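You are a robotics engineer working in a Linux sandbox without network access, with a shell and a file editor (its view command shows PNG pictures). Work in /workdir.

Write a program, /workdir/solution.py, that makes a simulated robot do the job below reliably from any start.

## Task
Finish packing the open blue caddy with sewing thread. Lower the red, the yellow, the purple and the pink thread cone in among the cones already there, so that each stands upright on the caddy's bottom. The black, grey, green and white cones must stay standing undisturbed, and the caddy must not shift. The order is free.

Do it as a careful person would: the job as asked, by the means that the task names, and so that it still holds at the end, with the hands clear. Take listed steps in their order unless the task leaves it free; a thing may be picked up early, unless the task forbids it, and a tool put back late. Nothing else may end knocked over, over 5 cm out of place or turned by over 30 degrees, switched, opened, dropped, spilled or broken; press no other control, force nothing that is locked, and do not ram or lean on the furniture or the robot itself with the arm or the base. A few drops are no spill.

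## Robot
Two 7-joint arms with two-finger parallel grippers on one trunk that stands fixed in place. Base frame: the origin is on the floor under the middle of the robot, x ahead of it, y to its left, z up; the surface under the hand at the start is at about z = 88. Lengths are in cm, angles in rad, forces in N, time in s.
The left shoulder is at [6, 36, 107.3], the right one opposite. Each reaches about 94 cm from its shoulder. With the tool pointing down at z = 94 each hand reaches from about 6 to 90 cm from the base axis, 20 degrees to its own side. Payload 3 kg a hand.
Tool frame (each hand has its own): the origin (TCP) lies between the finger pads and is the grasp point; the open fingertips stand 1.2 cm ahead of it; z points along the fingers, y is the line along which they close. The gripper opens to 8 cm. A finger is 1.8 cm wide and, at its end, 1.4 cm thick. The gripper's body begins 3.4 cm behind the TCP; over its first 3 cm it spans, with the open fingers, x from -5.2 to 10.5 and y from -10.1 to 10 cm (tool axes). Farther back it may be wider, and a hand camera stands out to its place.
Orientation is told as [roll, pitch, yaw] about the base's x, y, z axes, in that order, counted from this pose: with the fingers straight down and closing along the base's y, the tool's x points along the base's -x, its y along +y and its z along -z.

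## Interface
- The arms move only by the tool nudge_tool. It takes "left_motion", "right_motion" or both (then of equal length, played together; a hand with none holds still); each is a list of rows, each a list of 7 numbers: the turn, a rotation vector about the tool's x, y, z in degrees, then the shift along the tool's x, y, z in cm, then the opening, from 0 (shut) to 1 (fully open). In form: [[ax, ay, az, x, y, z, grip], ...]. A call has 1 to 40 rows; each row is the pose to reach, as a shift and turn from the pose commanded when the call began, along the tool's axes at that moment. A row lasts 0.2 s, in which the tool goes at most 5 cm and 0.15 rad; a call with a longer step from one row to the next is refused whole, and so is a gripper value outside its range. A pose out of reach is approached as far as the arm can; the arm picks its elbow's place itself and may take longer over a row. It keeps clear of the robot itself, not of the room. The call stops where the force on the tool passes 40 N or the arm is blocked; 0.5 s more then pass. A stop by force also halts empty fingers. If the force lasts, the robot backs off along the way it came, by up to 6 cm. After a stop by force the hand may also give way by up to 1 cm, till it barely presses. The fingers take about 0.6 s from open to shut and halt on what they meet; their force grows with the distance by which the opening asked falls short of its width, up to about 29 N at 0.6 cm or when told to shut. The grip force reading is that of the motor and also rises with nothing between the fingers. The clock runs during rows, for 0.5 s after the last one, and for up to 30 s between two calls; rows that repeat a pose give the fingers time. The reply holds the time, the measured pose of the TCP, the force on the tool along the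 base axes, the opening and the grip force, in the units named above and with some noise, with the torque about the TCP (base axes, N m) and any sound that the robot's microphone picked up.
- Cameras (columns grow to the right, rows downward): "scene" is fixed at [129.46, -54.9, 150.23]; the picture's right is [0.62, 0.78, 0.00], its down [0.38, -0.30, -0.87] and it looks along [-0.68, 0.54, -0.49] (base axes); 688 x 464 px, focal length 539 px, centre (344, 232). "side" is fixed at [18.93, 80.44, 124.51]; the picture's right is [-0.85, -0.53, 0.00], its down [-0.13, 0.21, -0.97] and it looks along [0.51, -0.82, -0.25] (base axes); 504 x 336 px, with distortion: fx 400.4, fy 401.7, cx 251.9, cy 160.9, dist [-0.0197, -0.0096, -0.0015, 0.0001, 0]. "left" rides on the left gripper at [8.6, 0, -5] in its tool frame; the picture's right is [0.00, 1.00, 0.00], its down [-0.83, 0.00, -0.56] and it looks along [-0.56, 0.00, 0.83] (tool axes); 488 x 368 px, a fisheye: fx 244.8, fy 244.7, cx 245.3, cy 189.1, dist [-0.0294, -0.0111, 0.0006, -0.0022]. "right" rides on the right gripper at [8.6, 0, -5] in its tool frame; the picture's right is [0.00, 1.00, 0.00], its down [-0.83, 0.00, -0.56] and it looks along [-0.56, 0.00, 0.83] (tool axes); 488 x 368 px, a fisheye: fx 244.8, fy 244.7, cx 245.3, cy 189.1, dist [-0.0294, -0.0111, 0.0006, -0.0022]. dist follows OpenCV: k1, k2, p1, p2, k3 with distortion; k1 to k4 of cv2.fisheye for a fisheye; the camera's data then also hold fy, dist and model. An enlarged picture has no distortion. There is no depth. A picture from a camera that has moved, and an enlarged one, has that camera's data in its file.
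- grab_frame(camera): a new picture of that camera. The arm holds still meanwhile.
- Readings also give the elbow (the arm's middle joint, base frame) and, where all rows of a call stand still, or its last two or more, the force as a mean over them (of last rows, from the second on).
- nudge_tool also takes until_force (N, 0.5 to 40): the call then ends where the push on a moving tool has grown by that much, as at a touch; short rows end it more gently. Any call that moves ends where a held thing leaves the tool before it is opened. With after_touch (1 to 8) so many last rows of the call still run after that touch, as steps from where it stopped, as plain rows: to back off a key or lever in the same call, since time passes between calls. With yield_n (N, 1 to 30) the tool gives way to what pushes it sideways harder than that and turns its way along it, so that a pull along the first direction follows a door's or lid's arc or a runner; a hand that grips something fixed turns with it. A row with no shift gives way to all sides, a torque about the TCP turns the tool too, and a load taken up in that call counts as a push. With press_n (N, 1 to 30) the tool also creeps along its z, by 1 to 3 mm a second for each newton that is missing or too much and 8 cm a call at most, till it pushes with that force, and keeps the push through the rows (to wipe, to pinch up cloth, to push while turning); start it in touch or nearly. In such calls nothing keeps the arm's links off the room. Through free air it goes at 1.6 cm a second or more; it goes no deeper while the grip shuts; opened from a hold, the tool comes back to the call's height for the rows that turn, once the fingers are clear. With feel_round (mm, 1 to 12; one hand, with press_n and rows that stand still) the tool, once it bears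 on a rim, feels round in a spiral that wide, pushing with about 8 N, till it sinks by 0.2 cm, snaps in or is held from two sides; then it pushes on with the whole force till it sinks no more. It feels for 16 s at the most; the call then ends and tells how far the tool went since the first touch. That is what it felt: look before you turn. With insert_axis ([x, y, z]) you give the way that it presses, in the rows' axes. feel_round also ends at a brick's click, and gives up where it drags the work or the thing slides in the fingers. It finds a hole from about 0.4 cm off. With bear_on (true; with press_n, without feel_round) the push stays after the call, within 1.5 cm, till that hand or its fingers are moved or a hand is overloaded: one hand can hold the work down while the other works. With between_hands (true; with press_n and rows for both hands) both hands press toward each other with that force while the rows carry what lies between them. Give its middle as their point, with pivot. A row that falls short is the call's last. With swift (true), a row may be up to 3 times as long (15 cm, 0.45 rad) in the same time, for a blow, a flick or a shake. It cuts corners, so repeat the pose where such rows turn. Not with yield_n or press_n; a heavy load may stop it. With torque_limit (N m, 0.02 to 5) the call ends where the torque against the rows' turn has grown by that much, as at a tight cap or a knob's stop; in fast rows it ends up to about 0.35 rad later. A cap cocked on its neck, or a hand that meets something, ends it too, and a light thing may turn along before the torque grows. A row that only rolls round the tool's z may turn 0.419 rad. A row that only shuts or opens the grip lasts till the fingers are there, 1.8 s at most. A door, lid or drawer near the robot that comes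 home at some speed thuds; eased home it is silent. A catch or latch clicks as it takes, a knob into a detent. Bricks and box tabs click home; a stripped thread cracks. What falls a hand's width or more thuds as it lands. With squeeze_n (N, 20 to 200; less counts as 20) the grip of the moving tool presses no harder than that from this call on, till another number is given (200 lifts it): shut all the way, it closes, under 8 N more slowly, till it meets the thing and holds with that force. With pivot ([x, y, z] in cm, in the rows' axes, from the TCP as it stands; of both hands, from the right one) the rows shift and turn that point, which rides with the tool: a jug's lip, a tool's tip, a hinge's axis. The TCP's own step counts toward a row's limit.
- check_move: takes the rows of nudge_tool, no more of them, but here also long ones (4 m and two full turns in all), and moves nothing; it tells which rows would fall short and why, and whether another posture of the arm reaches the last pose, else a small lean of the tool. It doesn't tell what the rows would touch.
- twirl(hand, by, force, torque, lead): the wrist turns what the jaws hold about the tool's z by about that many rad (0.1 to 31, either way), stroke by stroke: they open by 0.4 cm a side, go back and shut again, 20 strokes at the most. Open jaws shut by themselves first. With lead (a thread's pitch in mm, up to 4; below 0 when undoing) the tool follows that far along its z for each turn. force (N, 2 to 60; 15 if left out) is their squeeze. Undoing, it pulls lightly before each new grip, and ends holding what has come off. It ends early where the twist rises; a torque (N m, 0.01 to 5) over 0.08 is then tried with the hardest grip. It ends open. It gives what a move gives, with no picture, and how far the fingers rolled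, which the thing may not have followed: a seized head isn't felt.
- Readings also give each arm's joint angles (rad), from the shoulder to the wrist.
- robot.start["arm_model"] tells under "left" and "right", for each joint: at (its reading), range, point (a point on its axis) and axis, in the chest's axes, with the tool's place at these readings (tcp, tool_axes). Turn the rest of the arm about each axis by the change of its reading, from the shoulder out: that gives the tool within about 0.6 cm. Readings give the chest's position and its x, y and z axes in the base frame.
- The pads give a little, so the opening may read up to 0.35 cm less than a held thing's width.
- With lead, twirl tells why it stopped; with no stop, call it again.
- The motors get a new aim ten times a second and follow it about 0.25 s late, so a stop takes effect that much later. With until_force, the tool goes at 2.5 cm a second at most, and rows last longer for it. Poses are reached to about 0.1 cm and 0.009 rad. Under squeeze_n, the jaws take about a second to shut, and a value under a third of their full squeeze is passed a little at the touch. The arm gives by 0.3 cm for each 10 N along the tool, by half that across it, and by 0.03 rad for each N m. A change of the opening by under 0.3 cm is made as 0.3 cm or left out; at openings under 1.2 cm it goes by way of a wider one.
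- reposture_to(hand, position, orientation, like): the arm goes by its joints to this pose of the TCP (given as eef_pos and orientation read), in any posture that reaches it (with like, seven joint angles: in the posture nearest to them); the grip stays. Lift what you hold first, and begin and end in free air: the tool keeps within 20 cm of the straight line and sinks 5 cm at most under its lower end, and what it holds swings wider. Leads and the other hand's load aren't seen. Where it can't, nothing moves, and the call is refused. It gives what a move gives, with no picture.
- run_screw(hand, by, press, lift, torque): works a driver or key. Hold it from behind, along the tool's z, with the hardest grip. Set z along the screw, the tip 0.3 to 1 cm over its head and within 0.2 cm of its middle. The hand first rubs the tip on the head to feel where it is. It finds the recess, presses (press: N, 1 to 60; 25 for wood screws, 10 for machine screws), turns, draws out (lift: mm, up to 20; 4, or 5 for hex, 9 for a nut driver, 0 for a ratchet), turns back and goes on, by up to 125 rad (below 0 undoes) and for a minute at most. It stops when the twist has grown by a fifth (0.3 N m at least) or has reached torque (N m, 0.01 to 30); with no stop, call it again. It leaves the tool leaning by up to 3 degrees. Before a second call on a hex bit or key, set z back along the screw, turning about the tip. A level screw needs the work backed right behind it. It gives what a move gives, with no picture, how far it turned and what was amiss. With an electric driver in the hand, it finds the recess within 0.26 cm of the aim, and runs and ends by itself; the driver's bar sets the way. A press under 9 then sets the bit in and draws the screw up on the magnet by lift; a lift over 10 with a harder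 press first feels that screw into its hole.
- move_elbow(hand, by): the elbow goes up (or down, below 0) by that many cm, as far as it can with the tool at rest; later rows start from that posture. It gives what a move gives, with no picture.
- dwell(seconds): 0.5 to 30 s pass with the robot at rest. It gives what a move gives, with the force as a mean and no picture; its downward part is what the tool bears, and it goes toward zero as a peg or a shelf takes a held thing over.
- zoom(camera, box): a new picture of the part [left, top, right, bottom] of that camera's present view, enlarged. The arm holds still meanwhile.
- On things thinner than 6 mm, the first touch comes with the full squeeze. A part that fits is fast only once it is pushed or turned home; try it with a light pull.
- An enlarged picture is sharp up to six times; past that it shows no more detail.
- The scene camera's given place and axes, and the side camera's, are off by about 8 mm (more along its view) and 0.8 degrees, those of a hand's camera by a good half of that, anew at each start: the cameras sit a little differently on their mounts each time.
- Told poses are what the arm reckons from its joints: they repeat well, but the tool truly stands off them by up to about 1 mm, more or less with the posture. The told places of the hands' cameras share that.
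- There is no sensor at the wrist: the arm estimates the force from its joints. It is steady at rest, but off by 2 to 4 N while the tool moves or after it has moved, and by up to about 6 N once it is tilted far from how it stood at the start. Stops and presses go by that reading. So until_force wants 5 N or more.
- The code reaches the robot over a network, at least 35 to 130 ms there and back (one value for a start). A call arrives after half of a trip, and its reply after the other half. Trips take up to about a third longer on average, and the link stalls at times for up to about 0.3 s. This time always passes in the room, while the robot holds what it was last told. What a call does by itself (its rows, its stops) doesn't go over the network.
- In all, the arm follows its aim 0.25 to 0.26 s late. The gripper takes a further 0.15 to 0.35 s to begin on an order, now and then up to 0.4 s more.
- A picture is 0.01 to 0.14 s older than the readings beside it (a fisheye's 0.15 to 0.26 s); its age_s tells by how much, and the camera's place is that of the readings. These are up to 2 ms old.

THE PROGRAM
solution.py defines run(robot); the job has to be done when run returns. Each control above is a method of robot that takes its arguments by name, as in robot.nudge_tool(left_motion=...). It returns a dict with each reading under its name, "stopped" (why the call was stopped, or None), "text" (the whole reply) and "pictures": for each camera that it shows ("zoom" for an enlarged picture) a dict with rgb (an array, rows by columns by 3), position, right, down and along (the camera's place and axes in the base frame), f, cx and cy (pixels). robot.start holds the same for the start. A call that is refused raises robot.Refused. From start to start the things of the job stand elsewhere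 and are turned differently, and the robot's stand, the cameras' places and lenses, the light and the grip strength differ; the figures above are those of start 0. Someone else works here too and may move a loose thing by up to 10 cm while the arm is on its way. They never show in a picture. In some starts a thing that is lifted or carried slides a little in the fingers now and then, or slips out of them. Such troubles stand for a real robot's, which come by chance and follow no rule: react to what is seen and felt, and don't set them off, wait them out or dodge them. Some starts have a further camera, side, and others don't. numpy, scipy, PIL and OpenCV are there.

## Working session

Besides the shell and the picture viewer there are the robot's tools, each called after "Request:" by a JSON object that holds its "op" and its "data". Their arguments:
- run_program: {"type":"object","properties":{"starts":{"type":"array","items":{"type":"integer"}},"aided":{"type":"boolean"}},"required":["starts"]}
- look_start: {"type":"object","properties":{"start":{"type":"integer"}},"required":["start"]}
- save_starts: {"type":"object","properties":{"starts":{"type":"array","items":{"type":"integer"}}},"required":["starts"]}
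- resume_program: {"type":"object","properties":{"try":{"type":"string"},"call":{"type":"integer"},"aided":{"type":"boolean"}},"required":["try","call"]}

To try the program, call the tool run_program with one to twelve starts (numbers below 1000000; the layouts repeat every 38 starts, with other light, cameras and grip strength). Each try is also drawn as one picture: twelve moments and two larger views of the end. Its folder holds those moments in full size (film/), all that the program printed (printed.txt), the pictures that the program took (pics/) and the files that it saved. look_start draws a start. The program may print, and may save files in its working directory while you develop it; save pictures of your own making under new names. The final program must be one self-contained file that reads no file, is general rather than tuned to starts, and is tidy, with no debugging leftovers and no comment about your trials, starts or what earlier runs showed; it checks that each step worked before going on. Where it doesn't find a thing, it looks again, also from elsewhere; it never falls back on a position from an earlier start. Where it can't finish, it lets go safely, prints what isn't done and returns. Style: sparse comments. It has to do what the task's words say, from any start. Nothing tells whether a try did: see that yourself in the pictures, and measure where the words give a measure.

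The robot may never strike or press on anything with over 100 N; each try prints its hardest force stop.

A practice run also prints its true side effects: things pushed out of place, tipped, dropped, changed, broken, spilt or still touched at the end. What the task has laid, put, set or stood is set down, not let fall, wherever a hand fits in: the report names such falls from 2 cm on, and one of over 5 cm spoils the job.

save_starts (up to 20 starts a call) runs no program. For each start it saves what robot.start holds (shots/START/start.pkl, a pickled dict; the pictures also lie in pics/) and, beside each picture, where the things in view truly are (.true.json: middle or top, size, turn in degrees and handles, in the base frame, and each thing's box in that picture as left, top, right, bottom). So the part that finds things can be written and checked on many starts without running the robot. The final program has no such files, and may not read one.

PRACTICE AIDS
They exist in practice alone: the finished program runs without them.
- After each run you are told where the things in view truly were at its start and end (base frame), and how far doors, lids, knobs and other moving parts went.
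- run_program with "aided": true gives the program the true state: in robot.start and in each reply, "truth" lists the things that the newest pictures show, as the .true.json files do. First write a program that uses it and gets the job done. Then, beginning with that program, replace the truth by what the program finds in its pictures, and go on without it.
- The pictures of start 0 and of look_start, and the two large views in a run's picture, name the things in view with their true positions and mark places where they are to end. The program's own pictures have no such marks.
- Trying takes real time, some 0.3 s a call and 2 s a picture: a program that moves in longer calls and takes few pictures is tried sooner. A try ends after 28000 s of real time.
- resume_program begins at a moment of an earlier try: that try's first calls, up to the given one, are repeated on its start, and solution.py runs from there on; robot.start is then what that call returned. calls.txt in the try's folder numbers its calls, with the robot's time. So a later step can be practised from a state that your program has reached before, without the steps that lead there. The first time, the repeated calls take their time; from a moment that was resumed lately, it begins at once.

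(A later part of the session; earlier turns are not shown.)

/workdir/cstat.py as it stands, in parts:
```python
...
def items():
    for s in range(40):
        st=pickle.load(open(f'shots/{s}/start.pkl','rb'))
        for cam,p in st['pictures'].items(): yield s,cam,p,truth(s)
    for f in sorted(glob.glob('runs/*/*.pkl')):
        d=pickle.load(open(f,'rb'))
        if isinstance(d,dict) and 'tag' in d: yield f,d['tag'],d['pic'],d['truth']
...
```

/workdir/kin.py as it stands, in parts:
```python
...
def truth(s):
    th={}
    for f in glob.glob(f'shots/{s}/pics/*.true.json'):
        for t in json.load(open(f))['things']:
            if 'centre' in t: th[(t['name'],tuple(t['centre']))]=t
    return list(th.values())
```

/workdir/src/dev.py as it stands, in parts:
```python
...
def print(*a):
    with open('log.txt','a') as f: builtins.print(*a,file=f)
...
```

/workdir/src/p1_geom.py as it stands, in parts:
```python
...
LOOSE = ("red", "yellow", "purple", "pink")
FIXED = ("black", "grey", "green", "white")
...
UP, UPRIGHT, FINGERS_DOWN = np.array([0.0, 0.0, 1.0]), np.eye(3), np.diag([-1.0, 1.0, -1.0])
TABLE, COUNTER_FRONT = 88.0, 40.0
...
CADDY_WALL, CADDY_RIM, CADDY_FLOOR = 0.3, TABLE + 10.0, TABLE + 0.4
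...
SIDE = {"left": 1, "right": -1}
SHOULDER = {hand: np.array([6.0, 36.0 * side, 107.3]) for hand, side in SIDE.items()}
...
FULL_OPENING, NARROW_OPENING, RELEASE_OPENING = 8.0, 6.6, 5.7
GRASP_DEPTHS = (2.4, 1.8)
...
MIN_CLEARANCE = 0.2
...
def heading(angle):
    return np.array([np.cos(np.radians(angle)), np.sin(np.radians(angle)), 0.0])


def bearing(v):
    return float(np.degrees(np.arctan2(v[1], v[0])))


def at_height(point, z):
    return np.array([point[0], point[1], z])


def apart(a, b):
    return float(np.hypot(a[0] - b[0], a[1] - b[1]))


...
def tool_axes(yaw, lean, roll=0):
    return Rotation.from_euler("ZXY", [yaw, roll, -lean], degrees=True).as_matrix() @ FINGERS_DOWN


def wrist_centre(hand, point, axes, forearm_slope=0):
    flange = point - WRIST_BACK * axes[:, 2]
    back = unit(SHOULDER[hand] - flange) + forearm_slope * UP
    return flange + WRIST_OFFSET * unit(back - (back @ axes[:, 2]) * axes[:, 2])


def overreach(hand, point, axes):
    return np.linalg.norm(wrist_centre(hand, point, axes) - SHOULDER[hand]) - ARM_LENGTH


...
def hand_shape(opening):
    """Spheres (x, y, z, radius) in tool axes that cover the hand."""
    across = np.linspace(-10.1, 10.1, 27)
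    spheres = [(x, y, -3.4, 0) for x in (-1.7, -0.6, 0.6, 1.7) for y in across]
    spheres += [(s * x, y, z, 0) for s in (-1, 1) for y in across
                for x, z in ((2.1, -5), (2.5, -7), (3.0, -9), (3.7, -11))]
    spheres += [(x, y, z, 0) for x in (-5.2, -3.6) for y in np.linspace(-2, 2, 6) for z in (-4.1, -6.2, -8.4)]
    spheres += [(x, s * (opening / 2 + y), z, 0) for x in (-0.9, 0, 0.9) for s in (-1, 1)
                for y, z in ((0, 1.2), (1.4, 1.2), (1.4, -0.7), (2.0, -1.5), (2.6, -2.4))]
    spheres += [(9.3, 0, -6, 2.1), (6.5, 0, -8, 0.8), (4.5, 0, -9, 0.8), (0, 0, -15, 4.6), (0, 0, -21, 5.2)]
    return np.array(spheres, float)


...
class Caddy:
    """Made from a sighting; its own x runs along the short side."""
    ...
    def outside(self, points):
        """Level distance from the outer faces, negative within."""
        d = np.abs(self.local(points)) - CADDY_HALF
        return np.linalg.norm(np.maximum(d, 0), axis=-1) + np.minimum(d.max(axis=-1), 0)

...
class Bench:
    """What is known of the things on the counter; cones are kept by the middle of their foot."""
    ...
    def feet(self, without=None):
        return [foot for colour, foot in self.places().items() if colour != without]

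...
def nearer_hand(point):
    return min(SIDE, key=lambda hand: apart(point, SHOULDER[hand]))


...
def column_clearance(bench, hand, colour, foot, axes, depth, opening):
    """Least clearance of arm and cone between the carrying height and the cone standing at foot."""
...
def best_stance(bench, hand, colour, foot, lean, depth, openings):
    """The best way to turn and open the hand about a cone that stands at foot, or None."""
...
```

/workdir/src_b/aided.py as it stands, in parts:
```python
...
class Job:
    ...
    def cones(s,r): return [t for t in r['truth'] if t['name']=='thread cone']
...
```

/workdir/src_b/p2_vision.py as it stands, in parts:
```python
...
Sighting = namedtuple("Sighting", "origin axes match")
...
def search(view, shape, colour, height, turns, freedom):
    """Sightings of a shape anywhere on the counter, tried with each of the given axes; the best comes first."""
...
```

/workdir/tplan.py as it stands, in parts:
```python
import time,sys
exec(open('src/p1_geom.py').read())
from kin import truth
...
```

View /workdir/runs/029_start103/film.png

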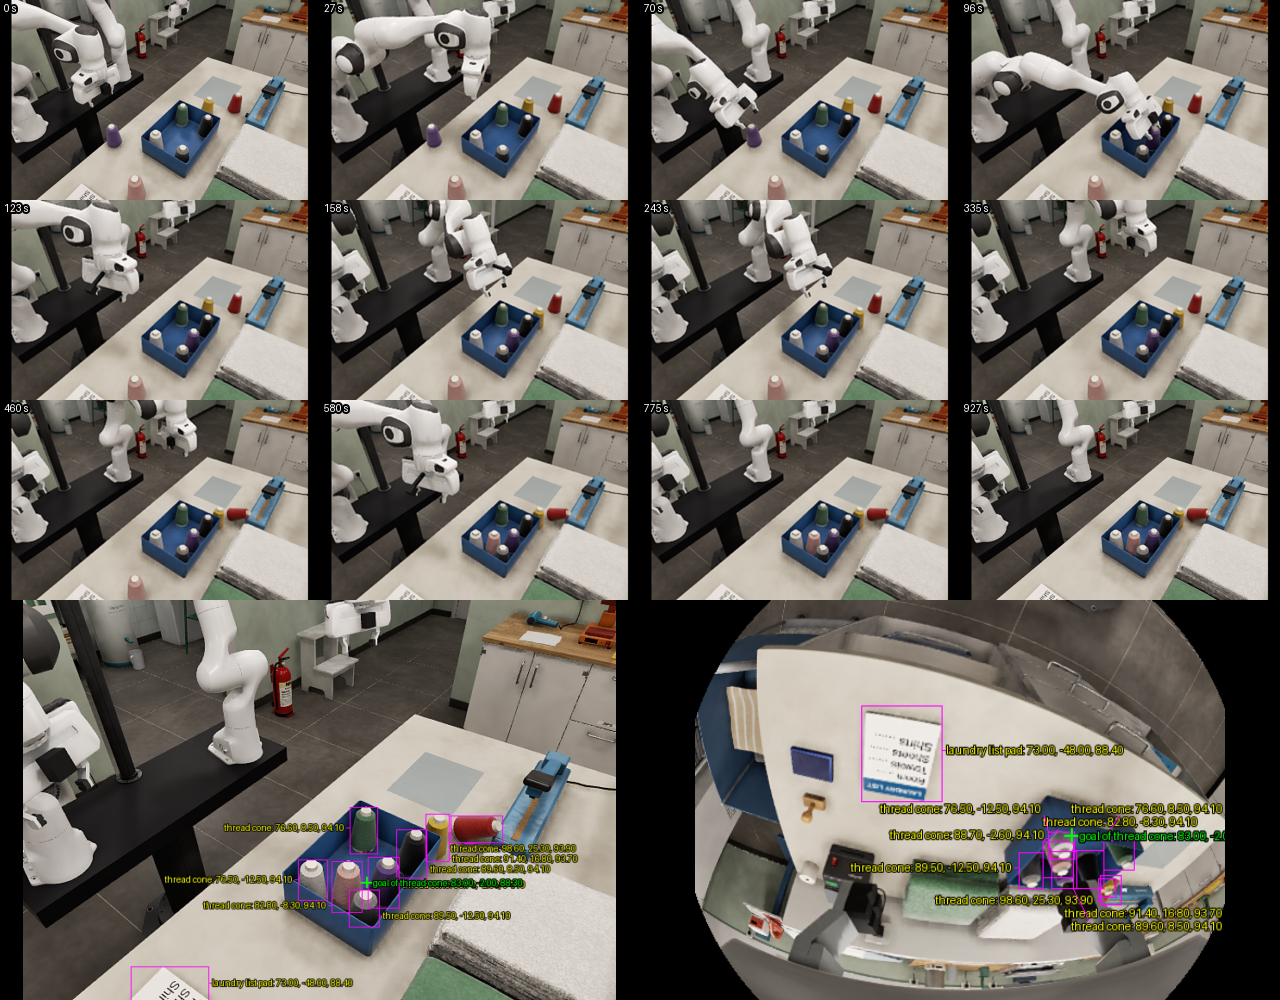

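```bash
cd /workdir; grep -n "" runs/029_start103/log.txt | sed -n '60,125p' | cut -c1-330; grep -n -B4 "met something" runs/029_start103/log.txt | cut -c1-330
```

```text
60:  101.6 r tcp[88.57 -2.42 97.53] err0.01 y2 l40 r0 op5.71 f[-0.1, -0.6, 0.6] rel[ 0.03 -0.18 -3.43] cone[88.6, -2.6, 94.1] tilt0  J[ 0.41  1.02 -0.01  0.96 -0.44  0.54  0.67]
61:  102.8 r tcp[88.57 -2.42 97.53] err0.01 y2 l40 r0 op6.6 f[-0.1, -0.5, 0.5] rel[ 0.03 -0.18 -3.43] cone[88.6, -2.6, 94.1] tilt0  J[ 0.41  1.02 -0.01  0.96 -0.44  0.54  0.67]
62:  106.1 r tcp[ 88.52  -2.33 111.5 ] err0.11 y2 l40 r0 op6.6 f[0.3, -1.6, -1.7] rel[  0.08  -0.27 -17.4 ] cone[88.6, -2.6, 94.1] tilt0  J[ 0.41  0.96  0.04  0.73 -0.37  0.82  0.54]
63:  107.3 r tcp[ 88.53  -2.33 111.5 ] err0.07 y2 l40 r0 op7.99 f[0.7, -1.6, -2.0] rel[  0.07  -0.27 -17.4 ] cone[88.6, -2.6, 94.1] tilt0  J[ 0.41  0.96  0.04  0.73 -0.37  0.82  0.54]
64:  111.6 r tcp[ 75.27  -5.98 113.39] err0.11 y96 l5 r0 op7.99 f[-0.1, 0.1, 0.0] rel[  1.23  -6.52 -19.29] cone[76.5, -12.5, 94.1] tilt0  J[ 0.19  0.83  0.45  0.73 -0.25  1.61 -1.17]
65:  115.8 r tcp[ 78.07  -2.79 115.38] err0.06 y189 l-30 r0 op7.99 f[0.7, -0.4, -2.2] rel[ -1.57  -9.71 -21.28] cone[76.5, -12.5, 94.1] tilt0  J[ 0.01  0.58  0.62  1.3  -0.63  0.91 -2.54]
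66:   look 16 look_at_look_into_caddy
67:   fit contents blue [82.94 -2.09 88.  ] moved0.03 m0.96
68:   INSPECT set() [('grey', array([ 89.44, -12.67])), ('white', array([ 76.39, -12.62])), ('green', array([76.46,  8.38])), ('purple', array([88.57, -2.61])), ('black', array([89.51,  8.48]))]
69:PLAN left yellow [84.04 21.06 88.  ] [83.01  3.48 88.4 ] score0.60 lean-15 depth2.4 (-191, 8.0, -183, 6.6)
70:  123.3 r tcp[ 65.   -22.37 119.74] err0.08 y103 l-9 r0 op7.99 f[1.1, -0.7, -0.8]   J[-0.1   0.15  0.42  1.57 -0.22  1.45 -1.46]
71:  127.2 r tcp[ 51.9  -41.85 124.14] err0.23 y18 l12 r0 op7.99 f[0.6, 0.2, 0.1]   J[-0.4  -0.43  0.19  2.12  0.19  1.27 -0.58]
72:  131.0 l tcp[ 67.98  31.46 118.21] err0.09 y-104 l-2 r0 op7.99 f[2.7, 2.7, 1.4]   J[-0.04  0.19  0.14  1.54 -0.05  1.41 -1.73]
73:  134.8 l tcp[ 83.97  21.03 112.5 ] err0.08 y-191 l-15 r0 op7.99 f[0.7, 2.7, -0.6] rel[  0.03   0.07 -18.8 ] cone[84.0, 21.1, 93.7] tilt0  J[-0.01  0.71  0.35  0.99 -0.26  1.21 -3.04]
74:   CHECK every row is in reach
75:  139.8 l tcp[ 83.95  20.98 102.32] err0.12 y-191 l-15 r0 op7.99 f[2.3, 1.6, 2.8] rel[ 7.45 -4.18 -8.62] cone[91.4, 16.8, 93.7] tilt0  J[-0.04  0.73  0.34  1.23 -0.28  0.96 -3.01]
76:   look 17 confirm_grasp
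77:   fit confirm yellow [84.04 21.06 88.  ] moved0.00 m0.00
78:yellow: the cone is not where it was; looking for it again
79:  142.0 l tcp[ 83.93  20.99 111.46] err0.11 y-191 l-15 r0 op7.99 f[1.7, 0.4, 0.1] rel[  7.47  -4.19 -17.76] cone[91.4, 16.8, 93.7] tilt0  J[-0.02  0.71  0.36  1.03 -0.26  1.18 -3.04]
80:  145.9 l tcp[ 79.22  21.87 114.28] err0.10 y-101 l-8 r0 op7.99 f[3.5, 1.9, 0.6] rel[ 12.18  -5.07 -20.58] cone[91.4, 16.8, 93.7] tilt0  J[ 0.18  0.78  0.1   0.73 -0.2   1.65 -1.52]
81:  149.7 l tcp[ 78.04  22.22 117.01] err0.05 y-11 l0 r0 op7.99 f[2.0, 2.6, 0.4]   J[ 0.21  0.74 -0.04  0.71  0.03  1.7  -0.01]
82:   look 18 look_at_<genexpr>
83:  154.0 l tcp[ 74.71  11.78 116.22] err0.06 y-101 l-15 r0 op7.99 f[2.1, 2.8, -0.7]   J[ 0.37  0.76  0.09  0.71 -0.32  1.74 -1.36]
84:  158.0 l tcp[ 78.06  -1.13 115.41] err0.08 y-191 l-30 r0 op7.99 f[3.1, 3.5, 2.5] rel[ -1.56   9.63 -21.31] cone[76.5, 8.5, 94.1] tilt0  J[ 0.25  0.61  0.37  1.19 -0.46  0.9  -2.63]
85:   look 19 look_at_look_into_caddy
86:   fit contents blue [82.97 -2.19 88.  ] moved0.09 m0.95
87:   INSPECT set() [('grey', array([ 89.44, -12.67])), ('white', array([ 76.39, -12.62])), ('green', array([76.46,  8.53])), ('purple', array([88.57, -2.61])), ('black', array([89.51,  8.48]))]
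88:PLAN left yellow [91.3  16.61 88.  ] [83.07  3.42 88.4 ] score-0.94 lean-30 depth1.8 (-183, 6.6, -173, 6.6)
89:  190.8 l tcp[ 90.43  16.81 112.55] err0.06 y-183 l-30 r0 op7.99 f[3.1, 4.1, -1.4] rel[  0.97  -0.01 -18.85] cone[91.4, 16.8, 93.7] tilt0  J[ 0.1   0.92  0.31  0.73 -0.4   1.01 -2.83]
90:   CHECK every row is in reach
91:  192.2 l tcp[ 90.43  16.79 112.54] err0.04 y-183 l-30 r0 op6.6 f[3.0, 4.0, -1.3] rel[  0.97   0.01 -18.84] cone[91.4, 16.8, 93.7] tilt0  J[ 0.1   0.92  0.31  0.73 -0.4   1.01 -2.83]
92:  197.1 l tcp[ 91.25  16.65 102.42] err0.07 y-183 l-30 r0 op6.6 f[1.6, 1.0, -0.1] rel[ 0.15  0.15 -8.72] cone[91.4, 16.8, 93.7] tilt0  J[ 0.08  0.96  0.29  0.91 -0.43  0.8  -2.77]
93:   look 20 confirm_grasp
94:   fit confirm yellow [91.25 16.6  88.  ] moved0.05 m1.00
95:  198.8 l tcp[ 91.23  16.64 100.84] err0.05 y-183 l-30 r0 op6.6 f[2.2, 2.4, 2.2] rel[ 0.17  0.16 -7.14] cone[91.4, 16.8, 93.7] tilt0  J[ 0.08  0.97  0.29  0.93 -0.44  0.76 -2.77]
96:   look 21 confirm_grasp
97:   fit confirm yellow [91.27 16.61 88.  ] moved0.02 m1.00
98:  200.5 l tcp[91.3  16.6  99.51] err0.24 y-183 l-30 r0 op6.6 f[2.5, 2.9, 3.1] rel[ 0.1   0.2  -5.81] cone[91.4, 16.8, 93.7] tilt0  J[ 0.09  0.99  0.28  0.93 -0.45  0.75 -2.76]
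99:   look 22 confirm_grasp
100:   fit confirm yellow [91.26 16.6  88.  ] moved0.01 m1.00
101:  201.9 l tcp[91.3  16.57 99.5 ] err1.80 y-183 l-30 r0 op6.6 f[2.7, 3.8, 1.7] rel[ 0.1   0.23 -5.8 ] cone[91.4, 16.8, 93.7] tilt0 stopped in row 2 (left hand): the force on the tool changed by as much as was asked; the c J[ 0.08  0.99  0.28  0.93 -0.44  0.75 -2.76]
102:yellow: the hand met something on its way down; looking at everything again
103:  204.1 l tcp[ 90.73  16.68 111.44] err0.06 y-183 l-30 r0 op6.6 f[1.9, 2.0, -0.8] rel[  0.67   0.12 -17.74] cone[91.4, 16.8, 93.7] tilt0  J[ 0.11  0.94  0.31  0.72 -0.41  1.01 -2.83]
104:  208.0 l tcp[ 71.37  29.27 117.78] err0.09 y-100 l-9 r0 op6.6 f[2.4, 2.2, -0.9]   J[ 0.07  0.31  0.1   1.38 -0.19  1.44 -1.56]
105:  211.8 l tcp[ 52.03  41.96 124.12] err0.13 y-18 l12 r0 op6.6 f[1.9, -0.1, -0.3]   J[-0.13 -0.42 -0.03  2.12  0.09  1.25 -0.49]
106:   look 23 survey_g
107:   look 24 survey_g
108:  216.3 r tcp[ 65.17 -22.59 119.72] err0.14 y103 l-9 r0 op7.99 f[-0.7, -0.4, 0.7]   J[-0.09  0.16  0.41  1.55 -0.22  1.46 -1.46]
109:  220.1 r tcp[ 78.44  -3.33 115.37] err0.14 y188 l-30 r0 op7.99 f[0.6, -1.3, -1.4] rel[ -1.94  -9.17 -21.27] cone[76.5, -12.5, 94.1] tilt0  J[ 0.03  0.58  0.59  1.29 -0.6   0.9  -2.56]
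110:   look 25 look_at_find_caddy
111:   fit find_caddy blue [82.98 -2.06 87.96] moved0.03 m0.96
112:  222.0 r tcp[ 77.98  -2.77 115.38] err0.10 y189 l-30 r0 op7.99 f[1.7, -1.9, -1.0] rel[ -1.48  -9.73 -21.28] cone[76.5, -12.5, 94.1] tilt0  J[ 0.03  0.57  0.59  1.3  -0.6   0.9  -2.56]
113:   look 26 look_at_survey
114:  226.0 r tcp[ 74.8  -10.7  117.06] err0.11 y109 l0 r0 op7.99 f[0.1, -0.6, -0.1]   J[ 0.16  0.76  0.43  0.72 -0.29  1.7  -1.46]
115:   look 27 look_at_survey
116:  230.0 r tcp[ 73.04  -6.3  116.99] err0.13 y24 l0 r0 op7.99 f[1.1, 0.3, 0.1]   J[ 0.31  0.74  0.24  0.73 -0.16  1.68  0.05]
117:   look 28 look_at_survey
118:  233.8 r tcp[ 51.93 -41.99 124.07] err0.10 y18 l12 r0 op7.99 f[1.0, 0.3, -1.7]   J[-0.18 -0.42  0.01  2.12  0.1   1.26 -0.5 ]
119:  234.8 l tcp[ 52.03  41.92 124.11] err0.11 y-18 l12 r0 op7.99 f[2.7, 3.1, -0.2]   J[-0.13 -0.42 -0.03  2.12  0.09  1.25 -0.49]
120:  238.7 l tcp[ 65.06  20.39 119.65] err0.08 y-105 l-9 r0 op7.99 f[3.1, 2.0, 0.2]   J[ 0.16  0.17  0.16  1.54 -0.19  1.45 -1.48]
121:  242.5 l tcp[ 78.09  -1.16 115.34] err0.07 y-191 l-30 r0 op7.99 f[1.6, 2.8, -1.1] rel[ -1.59   9.66 -21.24] cone[76.5, 8.5, 94.1] tilt0  J[ 0.24  0.61  0.39  1.19 -0.48  0.91 -2.63]
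122:   look 29 look_at_survey
123:  246.5 l tcp[ 73.55   7.69 116.91] err0.11 y-111 l0 r0 op7.99 f[2.9, 2.4, -0.5]   J[ 0.28  0.74  0.25  0.74 -0.17  1.68 -1.49]
124:   look 30 look_at_survey
125:  250.5 l tcp[ 71.68   3.52 117.  ] err0.03 y-26 l0 r0 op7.99 f[1.5, 2.8, 0.5]   J[ 0.42  0.73  0.07  0.73 -0.05  1.68  0.02]
98-  200.5 l tcp[91.3  16.6  99.51] err0.24 y-183 l-30 r0 op6.6 f[2.5, 2.9, 3.1] rel[ 0.1   0.2  -5.81] cone[91.4, 16.8, 93.7] tilt0  J[ 0.09  0.99  0.28  0.93 -0.45  0.75 -2.76]
99-   look 22 confirm_grasp
100-   fit confirm yellow [91.26 16.6  88.  ] moved0.01 m1.00
101-  201.9 l tcp[91.3  16.57 99.5 ] err1.80 y-183 l-30 r0 op6.6 f[2.7, 3.8, 1.7] rel[ 0.1   0.23 -5.8 ] cone[91.4, 16.8, 93.7] tilt0 stopped in row 2 (left hand): the force on the tool changed by as much as was asked; the c J[ 0.08  0.99  0.28  0.93 -0.44  0.75 -2.76]
102:yellow: the hand met something on its way down; looking at everything again
--
138-  296.4 l tcp[ 91.23  16.7  100.59] err0.06 y-193 l-25 r0 op6.6 f[2.6, 2.3, 1.3] rel[ 0.17  0.1  -6.89] cone[91.4, 16.8, 93.7] tilt0  J[ 0.06  1.07  0.37  0.75 -0.39  0.93 -3.02]
139-   look 33 confirm_grasp
140-   fit confirm yellow [91.29 16.66 88.  ] moved0.03 m0.97
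141-  298.3 l tcp[91.25 16.67 99.44] err0.58 y-193 l-25 r0 op6.6 f[3.7, 1.0, 2.5] rel[ 0.15  0.13 -5.74] cone[91.4, 16.8, 93.7] tilt0 stopped in row 4 (left hand): the force on the tool changed by as much as was asked; the c J[ 0.05  1.06  0.38  0.79 -0.39  0.89 -3.01]
142:yellow: the hand met something on its way down; looking at everything again
--
258-  567.5 l tcp[91.46 16.6  99.51] err0.23 y-3 l30 r0 op6.6 f[4.6, 2.3, 2.7] rel[-0.06  0.2  -5.81] cone[91.4, 16.8, 93.7] tilt0  J[ 0.19  0.98  0.08  0.94 -0.22  0.72  0.3 ]
259-   look 59 confirm_grasp
260-   fit confirm yellow [91.53 16.67 88.  ] moved0.08 m0.67
261-  568.9 l tcp[91.5  16.58 99.52] err1.82 y-3 l30 r-0 op6.6 f[4.2, 2.1, 1.5] rel[-0.1   0.22 -5.82] cone[91.4, 16.8, 93.7] tilt0 stopped in row 2 (left hand): the force on the tool changed by as much as was asked; the c J[ 0.19  0.98  0.08  0.93 -0.22  0.73  0.29]
262:yellow: the hand met something on its way down; looking at everything again
--
298-   fit confirm yellow [91.46 16.65 88.  ] moved0.02 m0.96
299-  656.8 l tcp[91.43 16.65 99.45] err0.59 y-13 l25 r-0 op6.6 f[3.5, 3.6, 2.0] rel[-0.03  0.15 -5.75] cone[91.4, 16.8, 93.7] tilt0 stopped in row 4 (left hand): the force on the tool changed by as much as was asked; the c J[ 0.21  1.06  0.02  0.75 -0.02  0.89  0.  ]
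300-TOUCHED 656.8 [89.5  8.5 94.1] [89.6  8.5 94.1] 0
301-TOUCHED 656.8 [76.5  8.5 94.1] [76.6  8.5 94.1] 0
302:yellow: the hand met something on its way down; looking at everything again
--
339-  745.3 l tcp[91.43 16.62 99.57] err0.06 y-3 l35 r0 op6.6 f[2.5, 1.8, 0.9] rel[-0.03  0.18 -5.87] cone[91.4, 16.8, 93.7] tilt0  J[ 0.31  0.93 -0.13  1.06 -0.04  0.56  0.25]
340-   look 82 confirm_grasp
341-   fit confirm yellow [91.48 16.69 88.  ] moved0.04 m0.66
342-  746.8 l tcp[91.43 16.61 99.52] err1.82 y-3 l35 r-0 op6.6 f[2.5, 3.0, 0.5] rel[-0.03  0.19 -5.82] cone[91.4, 16.8, 93.7] tilt0 stopped in row 2 (left hand): the force on the tool changed by as much as was asked; the c J[ 0.31  0.93 -0.13  1.06 -0.04  0.55  0.24]
343:yellow: the hand met something on its way down; looking at everything again
--
381-  839.0 l tcp[91.28 16.67 99.5 ] err0.24 y-183 l-35 r0 op6.6 f[3.6, 2.6, 3.5] rel[ 0.12  0.13 -5.8 ] cone[91.4, 16.8, 93.7] tilt0  J[ 0.14  0.93  0.15  1.07 -0.38  0.56 -2.74]
382-   look 94 confirm_grasp
383-   fit confirm yellow [91.24 16.65 88.  ] moved0.01 m0.96
384-  840.5 l tcp[91.29 16.66 99.48] err1.78 y-183 l-35 r0 op6.6 f[3.7, 1.9, 2.7] rel[ 0.11  0.14 -5.78] cone[91.4, 16.8, 93.7] tilt0 stopped in row 3 (left hand): the force on the tool changed by as much as was asked; the c J[ 0.13  0.93  0.15  1.07 -0.38  0.56 -2.75]
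385:yellow: the hand met something on its way down; looking at everything again
```

```bash
cd /workdir; python3 - <<'E'
p='src/p1_geom.py'; t=open(p).read()
t=t.replace('''                for y, z in ((0, 1.2), (1.4, 1.2), (1.4, -0.7), (2.0, -1.5), (2.6, -2.4))]''','''                for y, z in ((0, 1.2), (0.45, 1.2), (0.95, 1.2), (1.4, 1.2), (1.4, -0.7), (2.0, -1.5), (2.6, -2.4))]''')
open(p,'w').write(t)
E
cat > twall.py <<'E'
import time,sys,collections
src=sys.argv[1]
exec(open(src+'/p1_geom.py').read()); exec(open(src+'/p2_vision.py').read())
from kin import truth
C=collections.Counter()
for s in ([int(a) for a in sys.argv[3:]] or range(38)):
    rng=np.random.default_rng(s)
    T=truth(s); cones=[t['centre'] for t in T if t['name']=='thread cone']
    fixed=[at_height(c,CADDY_FLOOR) for c in cones if c[2]>94]; c=np.mean(fixed,0)
    loose=sorted([at_height(c,TABLE) for c in cones if c[2]<94],key=lambda p:-p[1])
    for k in LOOSE:
      for rep in range(int(sys.argv[2])):
        b=Bench(Caddy(Sighting(c,UPRIGHT,1)),dict(zip(FIXED,fixed)),dict(zip(LOOSE,loose)))
        p=b.cones[k]+rng.uniform(4,10)*heading(rng.uniform(0,360))
        if not(44<p[0]<101 and b.caddy.outside(p)>3.4 and min(apart(p,f) for f in b.feet(k))>6.7): continue
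        b.cones[k]=p; C['all']+=1; hand=nearer_hand(p)
        ok=next(((lean,depth) for lean in sorted(range(-50,56,5),key=abs) for depth in GRASP_DEPTHS if best_stance(b,hand,k,p,lean,depth,PICK_OPENINGS if 'PICK_OPENINGS' in globals() else (FULL_OPENING,NARROW_OPENING))),None)
        if not ok:
            C['none']+=1; print(s,p[:2].round(1),'wall',round(float(b.caddy.outside(p)),1),'cone',round(min(apart(p,f) for q,f in b.cones.items() if q!=k),1),'reach',round(apart(p,SHOULDER[hand]),1),flush=True)
print(C)
E
export OMP_NUM_THREADS=1 OPENBLAS_NUM_THREADS=1; (timeout 570 python3 twall.py src 30 $(seq 0 2 37) > o1.txt &  timeout 570 python3 twall.py src 30 $(seq 1 2 37) > o2.txt; wait); cat o1.txt o2.txt | sort -k8 -n | head -120; grep -h "truly" /dev/null; for f in runs/0*/log.txt; do grep -A25 "not where it was" $f | grep -m1 PLAN | cut -c1-60; done
```

```text
0 [100.8  31.1] wall 32.8 cone 47.2 reach 94.9
0 [99.5 35.6] wall 34.5 cone 47.4 reach 93.5
0 [99.8 32.5] wall 32.7 cone 46.6 reach 93.9
0 [99.8 34.2] wall 33.8 cone 47.2 reach 93.9
1 [100.1 -24.8] wall 22.7 cone 27.6 reach 94.7
1 [100.8 -35.6] wall 28.9 cone 29.4 reach 94.8
1 [96.2 14.1] wall 17.6 cone 36.1 reach 92.9
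1 [96.5 16.1] wall 18.1 cone 35.6 reach 92.7
1 [96.9 21.2] wall 20.0 cone 34.5 reach 92.2
1 [97.8 23.5] wall 21.8 cone 34.9 reach 92.7
10 [99.2 33.8] wall 21.0 cone 45.6 reach 93.2
13 [100.1  37.7] wall 32.9 cone 34.4 reach 94.1
13 [98.2 36.1] wall 30.8 cone 32.5 reach 92.2
13 [98.4 37.3] wall 32.1 cone 32.7 reach 92.4
14 [ 99.5 -40. ] wall 23.5 cone 25.3 reach 93.6
14 [ 99.6 -39. ] wall 22.5 cone 24.8 reach 93.6
14 [100.   43.9] wall 31.4 cone 42.8 reach 94.4
14 [100.2 -43.7] wall 27.3 cone 28.0 reach 94.5
14 [99.7 47.4] wall 34.8 cone 44.5 reach 94.4
14 [99.8 45.6] wall 33.0 cone 43.5 reach 94.3
16 [99.  23.6] wall 16.5 cone 28.2 reach 93.8
16 [99.1 29.9] wall 22.6 cone 30.4 reach 93.3
16 [99.3 29.2] wall 22.0 cone 30.4 reach 93.5
17 [84.6 15.7] wall 3.8 cone 26.5 reach 81.2
18 [95.9 15.5] wall 19.8 cone 37.5 reach 92.2
18 [97.7 18.1] wall 22.9 cone 39.0 reach 93.4
18 [98.3 23.1] wall 27.6 cone 39.7 reach 93.2
22 [98.1 31.8] wall 23.5 cone 43.6 reach 92.2
22 [98.6 33.6] wall 25.0 cone 44.1 reach 92.6
22 [99.1 31.8] wall 24.3 cone 44.5 reach 93.2
27 [100.4  27.9] wall 16.2 cone 17.8 reach 94.8
27 [99.6 30.7] wall 18.6 cone 18.3 reach 93.7
28 [89.5 22.2] wall 4.2 cone 15.2 reach 84.6
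3 [100.  -38.4] wall 17.5 cone 18.8 reach 94.0
3 [100.2 -33.7] wall 13.8 cone 17.7 reach 94.2
31 [100.2  36.9] wall 24.3 cone 47.8 reach 94.3
31 [100.8  37.1] wall 24.6 cone 48.3 reach 94.8
31 [99.2 41.2] wall 28.4 cone 49.8 reach 93.3
31 [99.6 29.6] wall 17.0 cone 43.1 reach 93.8
31 [99.7 39.4] wall 26.6 cone 48.9 reach 93.8
32 [100.1  24.2] wall 11.2 cone 42.0 reach 94.8
32 [100.7  23.5] wall 10.5 cone 42.3 reach 95.5
32 [90.3 16.9] wall 3.9 cone 30.3 reach 86.4
32 [98.4 21.3] wall 8.3 cone 39.4 reach 93.6
32 [98.4 22.6] wall 9.6 cone 39.9 reach 93.4
32 [98.6 21.6] wall 8.6 cone 39.7 reach 93.7
33 [100.4  32.2] wall 27.4 cone 50.3 reach 94.5
35 [100.3  31.1] wall 18.7 cone 41.6 reach 94.4
35 [99.9 30.3] wall 17.9 cone 41.0 reach 94.0
Counter({'all': 2036, 'none': 40})
Counter({'all': 2089, 'none': 49})
7 [ 88.1 -15.9] wall 3.9 cone 13.8 reach 84.6
21 [ 86.3 -25.9] wall 3.9 cone 15.0 reach 81.0
28 [ 99.3 -32.4] wall 21.4 cone 15.3 reach 93.4
7 [ 96.8 -18.5] wall 6.8 cone 22.3 reach 92.4
7 [ 97.2 -18.7] wall 7.0 cone 22.7 reach 92.8
28 [ 99.5 -43.4] wall 32.1 cone 23.1 reach 93.8
28 [ 98.9 -43.9] wall 32.5 cone 23.2 reach 93.3
32 [ 98.1 -27.8] wall 10.8 cone 23.8 reach 92.5
32 [ 98.8 -30.7] wall 13.7 cone 24.3 reach 93.0
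32 [ 97.4 -21.3] wall 4.3 cone 24.6 reach 92.5
14 [ 99.7 -39.1] wall 22.7 cone 25.0 reach 93.8
1 [ 97.9 -25.1] wall 20.9 cone 25.4 reach 92.6
32 [ 99.  -22.8] wall 5.8 cone 25.6 reach 93.9
1 [ 98.2 -25.2] wall 21.2 cone 25.7 reach 92.9
14 [ 99.4 -42.7] wall 26.1 cone 26.8 reach 93.7
28 [ 99.  -48.6] wall 37.1 cone 27.3 reach 93.8
32 [87.4 17. ] wall 4.0 cone 27.6 reach 83.6
1 [100.6 -30. ] wall 25.5 cone 28.2 reach 94.8
1 [100.6 -32. ] wall 26.6 cone 28.4 reach 94.7
1 [ 99.1 -38.3] wall 29.5 cone 28.7 reach 93.1
1 [98.1 18. ] wall 20.0 cone 36.4 reach 93.8
13 [100.9  26. ] wall 22.2 cone 37.2 reach 95.4
34 [ 97.5 -18.1] wall 19.1 cone 38.1 reach 93.2
15 [ 95.6 -14.6] wall 20.2 cone 38.3 reach 92.2
18 [ 96.1 -60.5] wall 30.6 cone 38.5 reach 93.4
18 [ 97.6 -57.9] wall 28.7 cone 38.5 reach 94.2
34 [ 96.  -13.2] wall 17.6 cone 39.4 reach 92.9
18 [ 97.4 -60.1] wall 30.7 cone 39.5 reach 94.6
34 [ 95.8 -12.5] wall 17.4 cone 39.6 reach 92.8
34 [ 99.4 -18.3] wall 21.0 cone 39.7 reach 95.1
15 [ 97.1 -14.4] wall 21.7 cone 39.8 reach 93.7
15 [ 97.1 -13.2] wall 21.7 cone 40.2 reach 93.9
18 [ 99.1 -58.6] wall 30.0 cone 40.2 reach 95.8
32 [98.7 23. ] wall 10.0 cone 40.3 reach 93.6
18 [ 97.1 -63.1] wall 33.4 cone 40.8 reach 95.0
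34 [ 97.9 -13.2] wall 19.5 cone 40.9 reach 94.7
15 [ 99. -16.] wall 23.6 cone 41.0 reach 95.1
15 [ 97.8 -11.8] wall 22.4 cone 41.3 reach 94.9
15 [100.1 -19. ] wall 24.8 cone 41.3 reach 95.6
35 [ 99.  -43.5] wall 26.8 cone 50.9 reach 93.3
PLAN right purple [ 68.47 -22.32  88.  ] [89.91 -2.34 88.4 ]
PLAN left red [91.23 44.17 88.  ] [89.22  3.01 88.4 ] score0
PLAN right purple [ 59.46 -24.11  88.  ] [72.61 -2.63 88.4 ]
PLAN right purple [ 82.9  -46.36  88.  ] [89.94 -2.4  88.4 ]
PLAN right pink [ 87.02 -52.65  88.  ] [89.12 -2.4  88.4 ] s
PLAN right pink [ 90.55 -14.97  88.  ] [70.25 -2.09 88.4 ] s
PLAN left red [58.67 20.03 88.  ] [ 75.1  -10.97  88.4 ] sco
PLAN right pink [ 85.01 -27.5   88.  ] [65.42 -7.8  88.4 ] s
PLAN right pink [ 80.96 -49.4   88.  ] [87.86 -7.19 88.4 ] s
PLAN right pink [ 89.61 -25.35  88.  ] [83.3  -8.05 88.4 ] s
PLAN right pink [ 83.06 -49.25  88.  ] [ 74.86 -19.72  88.4 
PLAN left yellow [76.35 27.17 88.  ] [81.36  3.61 88.4 ] sco
PLAN left yellow [89.28 40.38 88.  ] [61.6  -2.15 88.4 ] sco
PLAN left red [54.99 24.09 88.  ] [67.55  2.96 88.4 ] score0
PLAN right pink [ 78.33 -32.31  88.  ] [62.32 -7.73 88.4 ] s
PLAN right pink [ 70.79 -16.85  88.  ] [77.8   3.14 88.4 ] s
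PLAN right purple [ 86.61 -35.99  88.  ] [79.99 -3.1  88.4 ]
PLAN left yellow [56.11 14.44 88.  ] [81.31  8.73 88.4 ] sco
PLAN left yellow [75.48 23.43 88.  ] [74.97 -8.17 88.4 ] sco
PLAN left yellow [75.5 23.7 88. ] [74.9  -8.27 88.4 ] score0
PLAN left yellow [91.3  16.61 88.  ] [83.07  3.42 88.4 ] sco
PLAN left yellow [85.92 30.5  88.  ] [87.55  2.96 88.4 ] sco
PLAN right purple [ 72.35 -27.24  88.  ] [73.97 -2.54 88.4 ]
```

```bash
cd /workdir; cat > t36.py <<'E'
exec(open('src/p1_geom.py').read()); exec(open('src/p2_vision.py').read())
from kin import truth
T=truth(13); cones=[t['centre'] for t in T if t['name']=='thread cone']
fixed=[at_height(c,CADDY_FLOOR) for c in cones if c[2]>94]; c=np.mean(fixed,0)
loose=sorted([at_height(c,TABLE) for c in cones if c[2]<94],key=lambda p:-p[1]); print(c,loose)
b=Bench(Caddy(Sighting(c,UPRIGHT,1)),dict(zip(FIXED,fixed)),dict(zip(LOOSE,loose)))
p=np.array([98.2,36.1,88]); b.cones['red']=p
for lean in range(35,70,5):
    ax=tool_axes(0,lean); g=p+9.7*UP
    print(lean,overreach('left',g,ax).round(2),wrist_centre('left',g,ax).round(1),column_clearance(b,'left','red',p,ax,1.8,8.0), best_stance(b,'left','red',p,lean,1.8,(8.0,6.6)))
E
python3 t36.py; sed -n '/^def best_stance/,/^def total_score/p' src/p1_geom.py | head -5; grep -n "^import\|^from\|^ARM" src/p1_geom.py
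```

```text
[80.  -8.9 88.4] [array([65.7, 38.1, 88. ]), array([95.5, 30.3, 88. ]), array([ 59.9, -20.7,  88. ]), array([ 82.8, -35.3,  88. ])]
35 1.85 [ 79.1  36.1 109.6] -inf None
40 0.86 [ 78.2  36.1 107.9] -inf None
45 0.05 [ 77.3  36.1 106.1] -inf None
50 -0.55 [ 76.7  36.1 104.3] -0.6676343877835766 None
55 -0.93 [ 76.2  36.1 102.4] -0.7268721853335229 None
60 -1.09 [ 75.9  36.1 100.4] -0.8794228634059955 None
65 -1.02 [75.7 36.1 98.5] -1.0317496157219388 None
def best_stance(bench, hand, colour, foot, lean, depth, openings):
    """The best way to turn and open the hand about a cone that stands at foot, or None."""
    outward = bearing(foot - SHOULDER[hand])
    if abs(lean) <= 5:
        turns = range(-90, 181, 15)
2:from collections import Counter, namedtuple
3:from functools import lru_cache, partial
4:from itertools import chain, product
6:import cv2
7:import numpy as np
8:from scipy import ndimage
9:from scipy.optimize import least_squares, linear_sum_assignment, minimize
10:from scipy.spatial.transform import Rotation
27:ARM_LENGTH, WRIST_BACK, WRIST_OFFSET = 71.3, 20.7, 8.8
```

```bash
cd /workdir; sed -i "s/'red'/'yellow'/g" t36.py; python3 t36.py; cat twall.py | sed -n 12,18p; python3 - <<'E'
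exec(open('src/p1_geom.py').read())
print(list(sorted(range(-50,56,5),key=abs)))
E
```

```text
[80.  -8.9 88.4] [array([65.7, 38.1, 88. ]), array([95.5, 30.3, 88. ]), array([ 59.9, -20.7,  88. ]), array([ 82.8, -35.3,  88. ])]
35 1.85 [ 79.1  36.1 109.6] -inf None
40 0.86 [ 78.2  36.1 107.9] -inf None
45 0.05 [ 77.3  36.1 106.1] -inf None
50 -0.55 [ 76.7  36.1 104.3] -1.1780552784102385 None
55 -0.93 [ 76.2  36.1 102.4] -2.55487195724771 None
60 -1.09 [ 75.9  36.1 100.4] -4.096640608399338 None
65 -1.02 [75.7 36.1 98.5] -4.721878244431013 None
      for rep in range(int(sys.argv[2])):
        b=Bench(Caddy(Sighting(c,UPRIGHT,1)),dict(zip(FIXED,fixed)),dict(zip(LOOSE,loose)))
        p=b.cones[k]+rng.uniform(4,10)*heading(rng.uniform(0,360))
        if not(44<p[0]<101 and b.caddy.outside(p)>3.4 and min(apart(p,f) for f in b.feet(k))>6.7): continue
        b.cones[k]=p; C['all']+=1; hand=nearer_hand(p)
        ok=next(((lean,depth) for lean in sorted(range(-50,56,5),key=abs) for depth in GRASP_DEPTHS if best_stance(b,hand,k,p,lean,depth,PICK_OPENINGS if 'PICK_OPENINGS' in globals() else (FULL_OPENING,NARROW_OPENING))),None)
        if not ok:
[0, -5, 5, -10, 10, -15, 15, -20, 20, -25, 25, -30, 30, -35, 35, -40, 40, -45, 45, -50, 50, 55]
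```

```bash
cd /workdir; cat > t37.py <<'E'
import glob,re,numpy as np
seen=set()
for f in sorted(glob.glob('runs/0*/log.txt')):
    st=int(f.split('start')[1].split('/')[0]); L=open(f).read().splitlines()
    if any('PUSH' in l for l in L): continue
    last={}; cad=None
    for i,l in enumerate(L):
        m=re.match(r'PLAN (\w+) (\w+) \[(.*?)\]',l)
        c=re.search(r'fit contents blue \[(.*?)\]',l)
        if c: cad=np.array(c[1].split(),float)[:2]
        if m: cur=m[2]; p=np.array(m[3].split(),float)[:2]
        if m and cur in last and last[cur][1] and (st,cur) not in seen:
            a=last[cur][0]; seen.add((st,cur)); sh=np.array([6,36*np.sign(p[1]-cad[1])])
            d=np.abs(p-cad)-[11,15]
            print(f[5:-8],cur,a.round(1),p.round(1),'d',np.linalg.norm(p-a).round(1),'reach',np.linalg.norm(a-sh).round(1),np.linalg.norm(p-sh).round(1),'wall',np.linalg.norm(np.maximum(d,0)).round(1))
        if m: last[cur]=[p,False]
        if 'not where it was' in l: last[l.split(':')[0]][1]=True if l.split(':')[0] in last else None
E
python3 t37.py 2>&1 | tail -30
```

```text
Traceback (most recent call last):
  File "/workdir/t37.py", line 13, in <module>
    a=last[cur][0]; seen.add((st,cur)); sh=np.array([6,36*np.sign(p[1]-cad[1])])
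                                                                       ~~~^^^
TypeError: 'NoneType' object is not subscriptable
```

```bash
cd /workdir; sed -i 's/last={}; cad=None/last={}; cad=np.zeros(2)/' t37.py; python3 t37.py 2>&1 | tail -30
```

```text
010_start43 purple [ 60.8 -24.8] [ 68.5 -22.3] d 8.1 reach 55.9 64.0 wall 57.9
010_start45 red [91.1 38.6] [91.2 44.2] d 5.6 reach 85.2 85.6 wall 85.4
010_start47 purple [ 66.7 -18.5] [ 59.5 -24.1] d 9.1 reach 63.2 54.8 wall 49.3
010_start48 pink [ 82.2 -32.8] [ 86.7 -30.5] d 5.1 reach 76.3 80.9 wall 77.3
011_start52 pink [ 92.6 -44.4] [ 87.  -52.6] d 10.0 reach 87.0 82.7 wall 35.6
011_start53 pink [ 92.7 -20.2] [ 90.6 -15. ] d 5.6 reach 88.1 87.1 wall 15.2
011_start56 red [58.7 20.2] [58.7 20. ] d 0.1 reach 55.0 55.0 wall 22.2
011_start57 pink [ 77.4 -27.6] [ 85.  -27.5] d 7.7 reach 71.9 79.5 wall 13.4
011_start59 pink [ 83.7 -40.8] [ 81.  -49.4] d 9.1 reach 77.8 76.1 wall 27.3
011_start63 pink [ 81.8 -23.4] [ 89.6 -25.4] d 8.0 reach 76.9 84.3 wall 8.2
016_start67 pink [ 89.2 -49. ] [ 83.1 -49.2] d 6.2 reach 84.2 78.2 wall 20.3
016_start68 red [60.2 21.1] [65.6 22. ] d 5.4 reach 56.3 61.2 wall 10.3
016_start72 yellow [88.3 39.1] [89.3 40.4] d 1.6 reach 82.4 83.4 wall 29.4
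020_start76 pink [ 68.5 -31.6] [ 78.3 -32.3] d 9.9 reach 62.7 72.4 wall 16.0
020_start78 pink [ 76.5 -17.6] [ 70.8 -16.8] d 5.8 reach 72.9 67.6 wall 5.1
020_start79 purple [ 82.8 -30.8] [ 86.6 -36. ] d 6.5 reach 77.0 80.6 wall 12.5
Traceback (most recent call last):
  File "/workdir/t37.py", line 17, in <module>
    if 'not where it was' in l: last[l.split(':')[0]][1]=True if l.split(':')[0] in last else None
                                ~~~~^^^^^^^^^^^^^^^^^
KeyError: 'purple'
```

```bash
cd /workdir; cat > twall2.py <<'E'
import time,sys,collections
exec(open('src/p1_geom.py').read()); exec(open('src/p2_vision.py').read())
def options(b,hand,k,p,turns,openings,depths=GRASP_DEPTHS):
    out=[]; outward=bearing(p-SHOULDER[hand])
    for lean in range(-50,56,5):
        for depth in depths:
            for turn in turns(lean):
                ax=tool_axes(outward-SIDE[hand]*turn,lean)
                for op in openings:
                    c=column_clearance(b,hand,k,p,ax,depth,op)
                    if c>=MIN_CLEARANCE: out.append((round(c,2),lean,turn,depth,op))
                    if not -1<c<1.2: break
    return max(out,default=None)
now=lambda l: range(-90,181,15) if abs(l)<=5 else range(-40,41,10) if l>0 else range(140,196,10)
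wide=lambda l: range(-90,181,15) if abs(l)<=5 else range(-70,71,10) if l>0 else range(110,196,10)
for cx,cy in((75,-2),(83,-2),(85,3)):
  c=np.array([cx,cy,88.4]); fixed=[c+[sx*6.5,sy*10.5,0] for sx in(-1,1) for sy in(-1,1)]
  for dx in(-6,0,4,8,12):
    for gap in (3.5,3.8,4.2,4.6):
      p=np.array([cx+dx,cy+15+gap,88.])
      b=Bench(Caddy(Sighting(c,UPRIGHT,1)),dict(zip(FIXED,fixed)),{'red':p})
      a=options(b,'left','red',p,now,(8,6.6))
      if a: continue
      print(c[:2],p[:2],round(apart(p,SHOULDER['left']),1),'wide',options(b,'left','red',p,wide,(8,6.6)),'narrow',options(b,'left','red',p,now,(6.6,5.7)),'both',options(b,'left','red',p,wide,(6.6,5.7)),'shallow',options(b,'left','red',p,now,(8,6.6),(1.2,0.6,0,-0.3)),flush=True)
E
timeout 570 python3 twall2.py
```

```text
[83. -2.] [87.  16.8] 83.2 wide (0.6, 55, 70, 2.4, 8) narrow (0.32, 15, 40, 2.4, 5.7) both (0.6, 55, 70, 2.4, 6.6) shallow (0.6, 55, 40, 0, 6.6)
[83. -2.] [91.  16.5] 87.2 wide None narrow None both (0.26, 40, 50, 2.4, 5.7) shallow (0.3, 55, 40, -0.3, 8)
[83. -2.] [91.  16.8] 87.1 wide (0.35, 40, 50, 2.4, 6.6) narrow None both (0.55, 40, 50, 2.4, 5.7) shallow (0.6, 50, 40, 0, 6.6)
[83. -2.] [95.  16.5] 91.1 wide None narrow None both None shallow (0.49, 45, -10, 0, 8)
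[83. -2.] [95.  16.8] 91.0 wide None narrow None both None shallow (0.79, 45, -10, 0, 8)
[83. -2.] [95.  17.2] 91.0 wide None narrow None both None shallow (1.05, 45, -10, -0.3, 6.6)
[83. -2.] [95.  17.6] 90.9 wide None narrow (0.43, 50, 30, 1.8, 5.7) both (0.43, 50, 30, 1.8, 5.7) shallow (1.07, 45, -10, -0.3, 6.6)
[85.  3.] [89.  21.8] 84.2 wide (0.6, 55, 70, 2.4, 8) narrow None both (0.6, 55, 70, 2.4, 6.6) shallow (0.6, 45, 40, 0, 6.6)
[85.  3.] [89.  22.2] 84.1 wide (1.0, 55, 70, 2.4, 8) narrow (0.48, 20, 40, 2.4, 5.7) both (1.0, 55, 70, 2.4, 6.6) shallow (0.95, 45, 40, -0.3, 6.6)
[85.  3.] [93.  21.8] 88.2 wide None narrow None both (0.34, 55, 50, 2.4, 5.7) shallow (0.6, 40, 40, -0.3, 6.6)
[85.  3.] [93.  22.2] 88.1 wide (0.5, 55, 50, 2.4, 6.6) narrow (0.31, 40, 40, 2.4, 5.7) both (0.73, 55, 50, 2.4, 5.7) shallow (0.95, 45, 40, -0.3, 6.6)
[85.  3.] [97.  21.5] 92.1 wide None narrow None both None shallow (0.49, 50, 0, -0.3, 8)
[85.  3.] [97.  21.8] 92.1 wide None narrow None both None shallow (0.61, 50, 0, -0.3, 6.6)
[85.  3.] [97.  22.2] 92.0 wide None narrow None both None shallow (0.63, 50, 0, -0.3, 6.6)
[85.  3.] [97.  22.6] 92.0 wide None narrow (0.33, 50, 20, 1.8, 5.7) both (0.33, 50, 20, 1.8, 5.7) shallow (1.1, 45, -10, -0.3, 8)
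```

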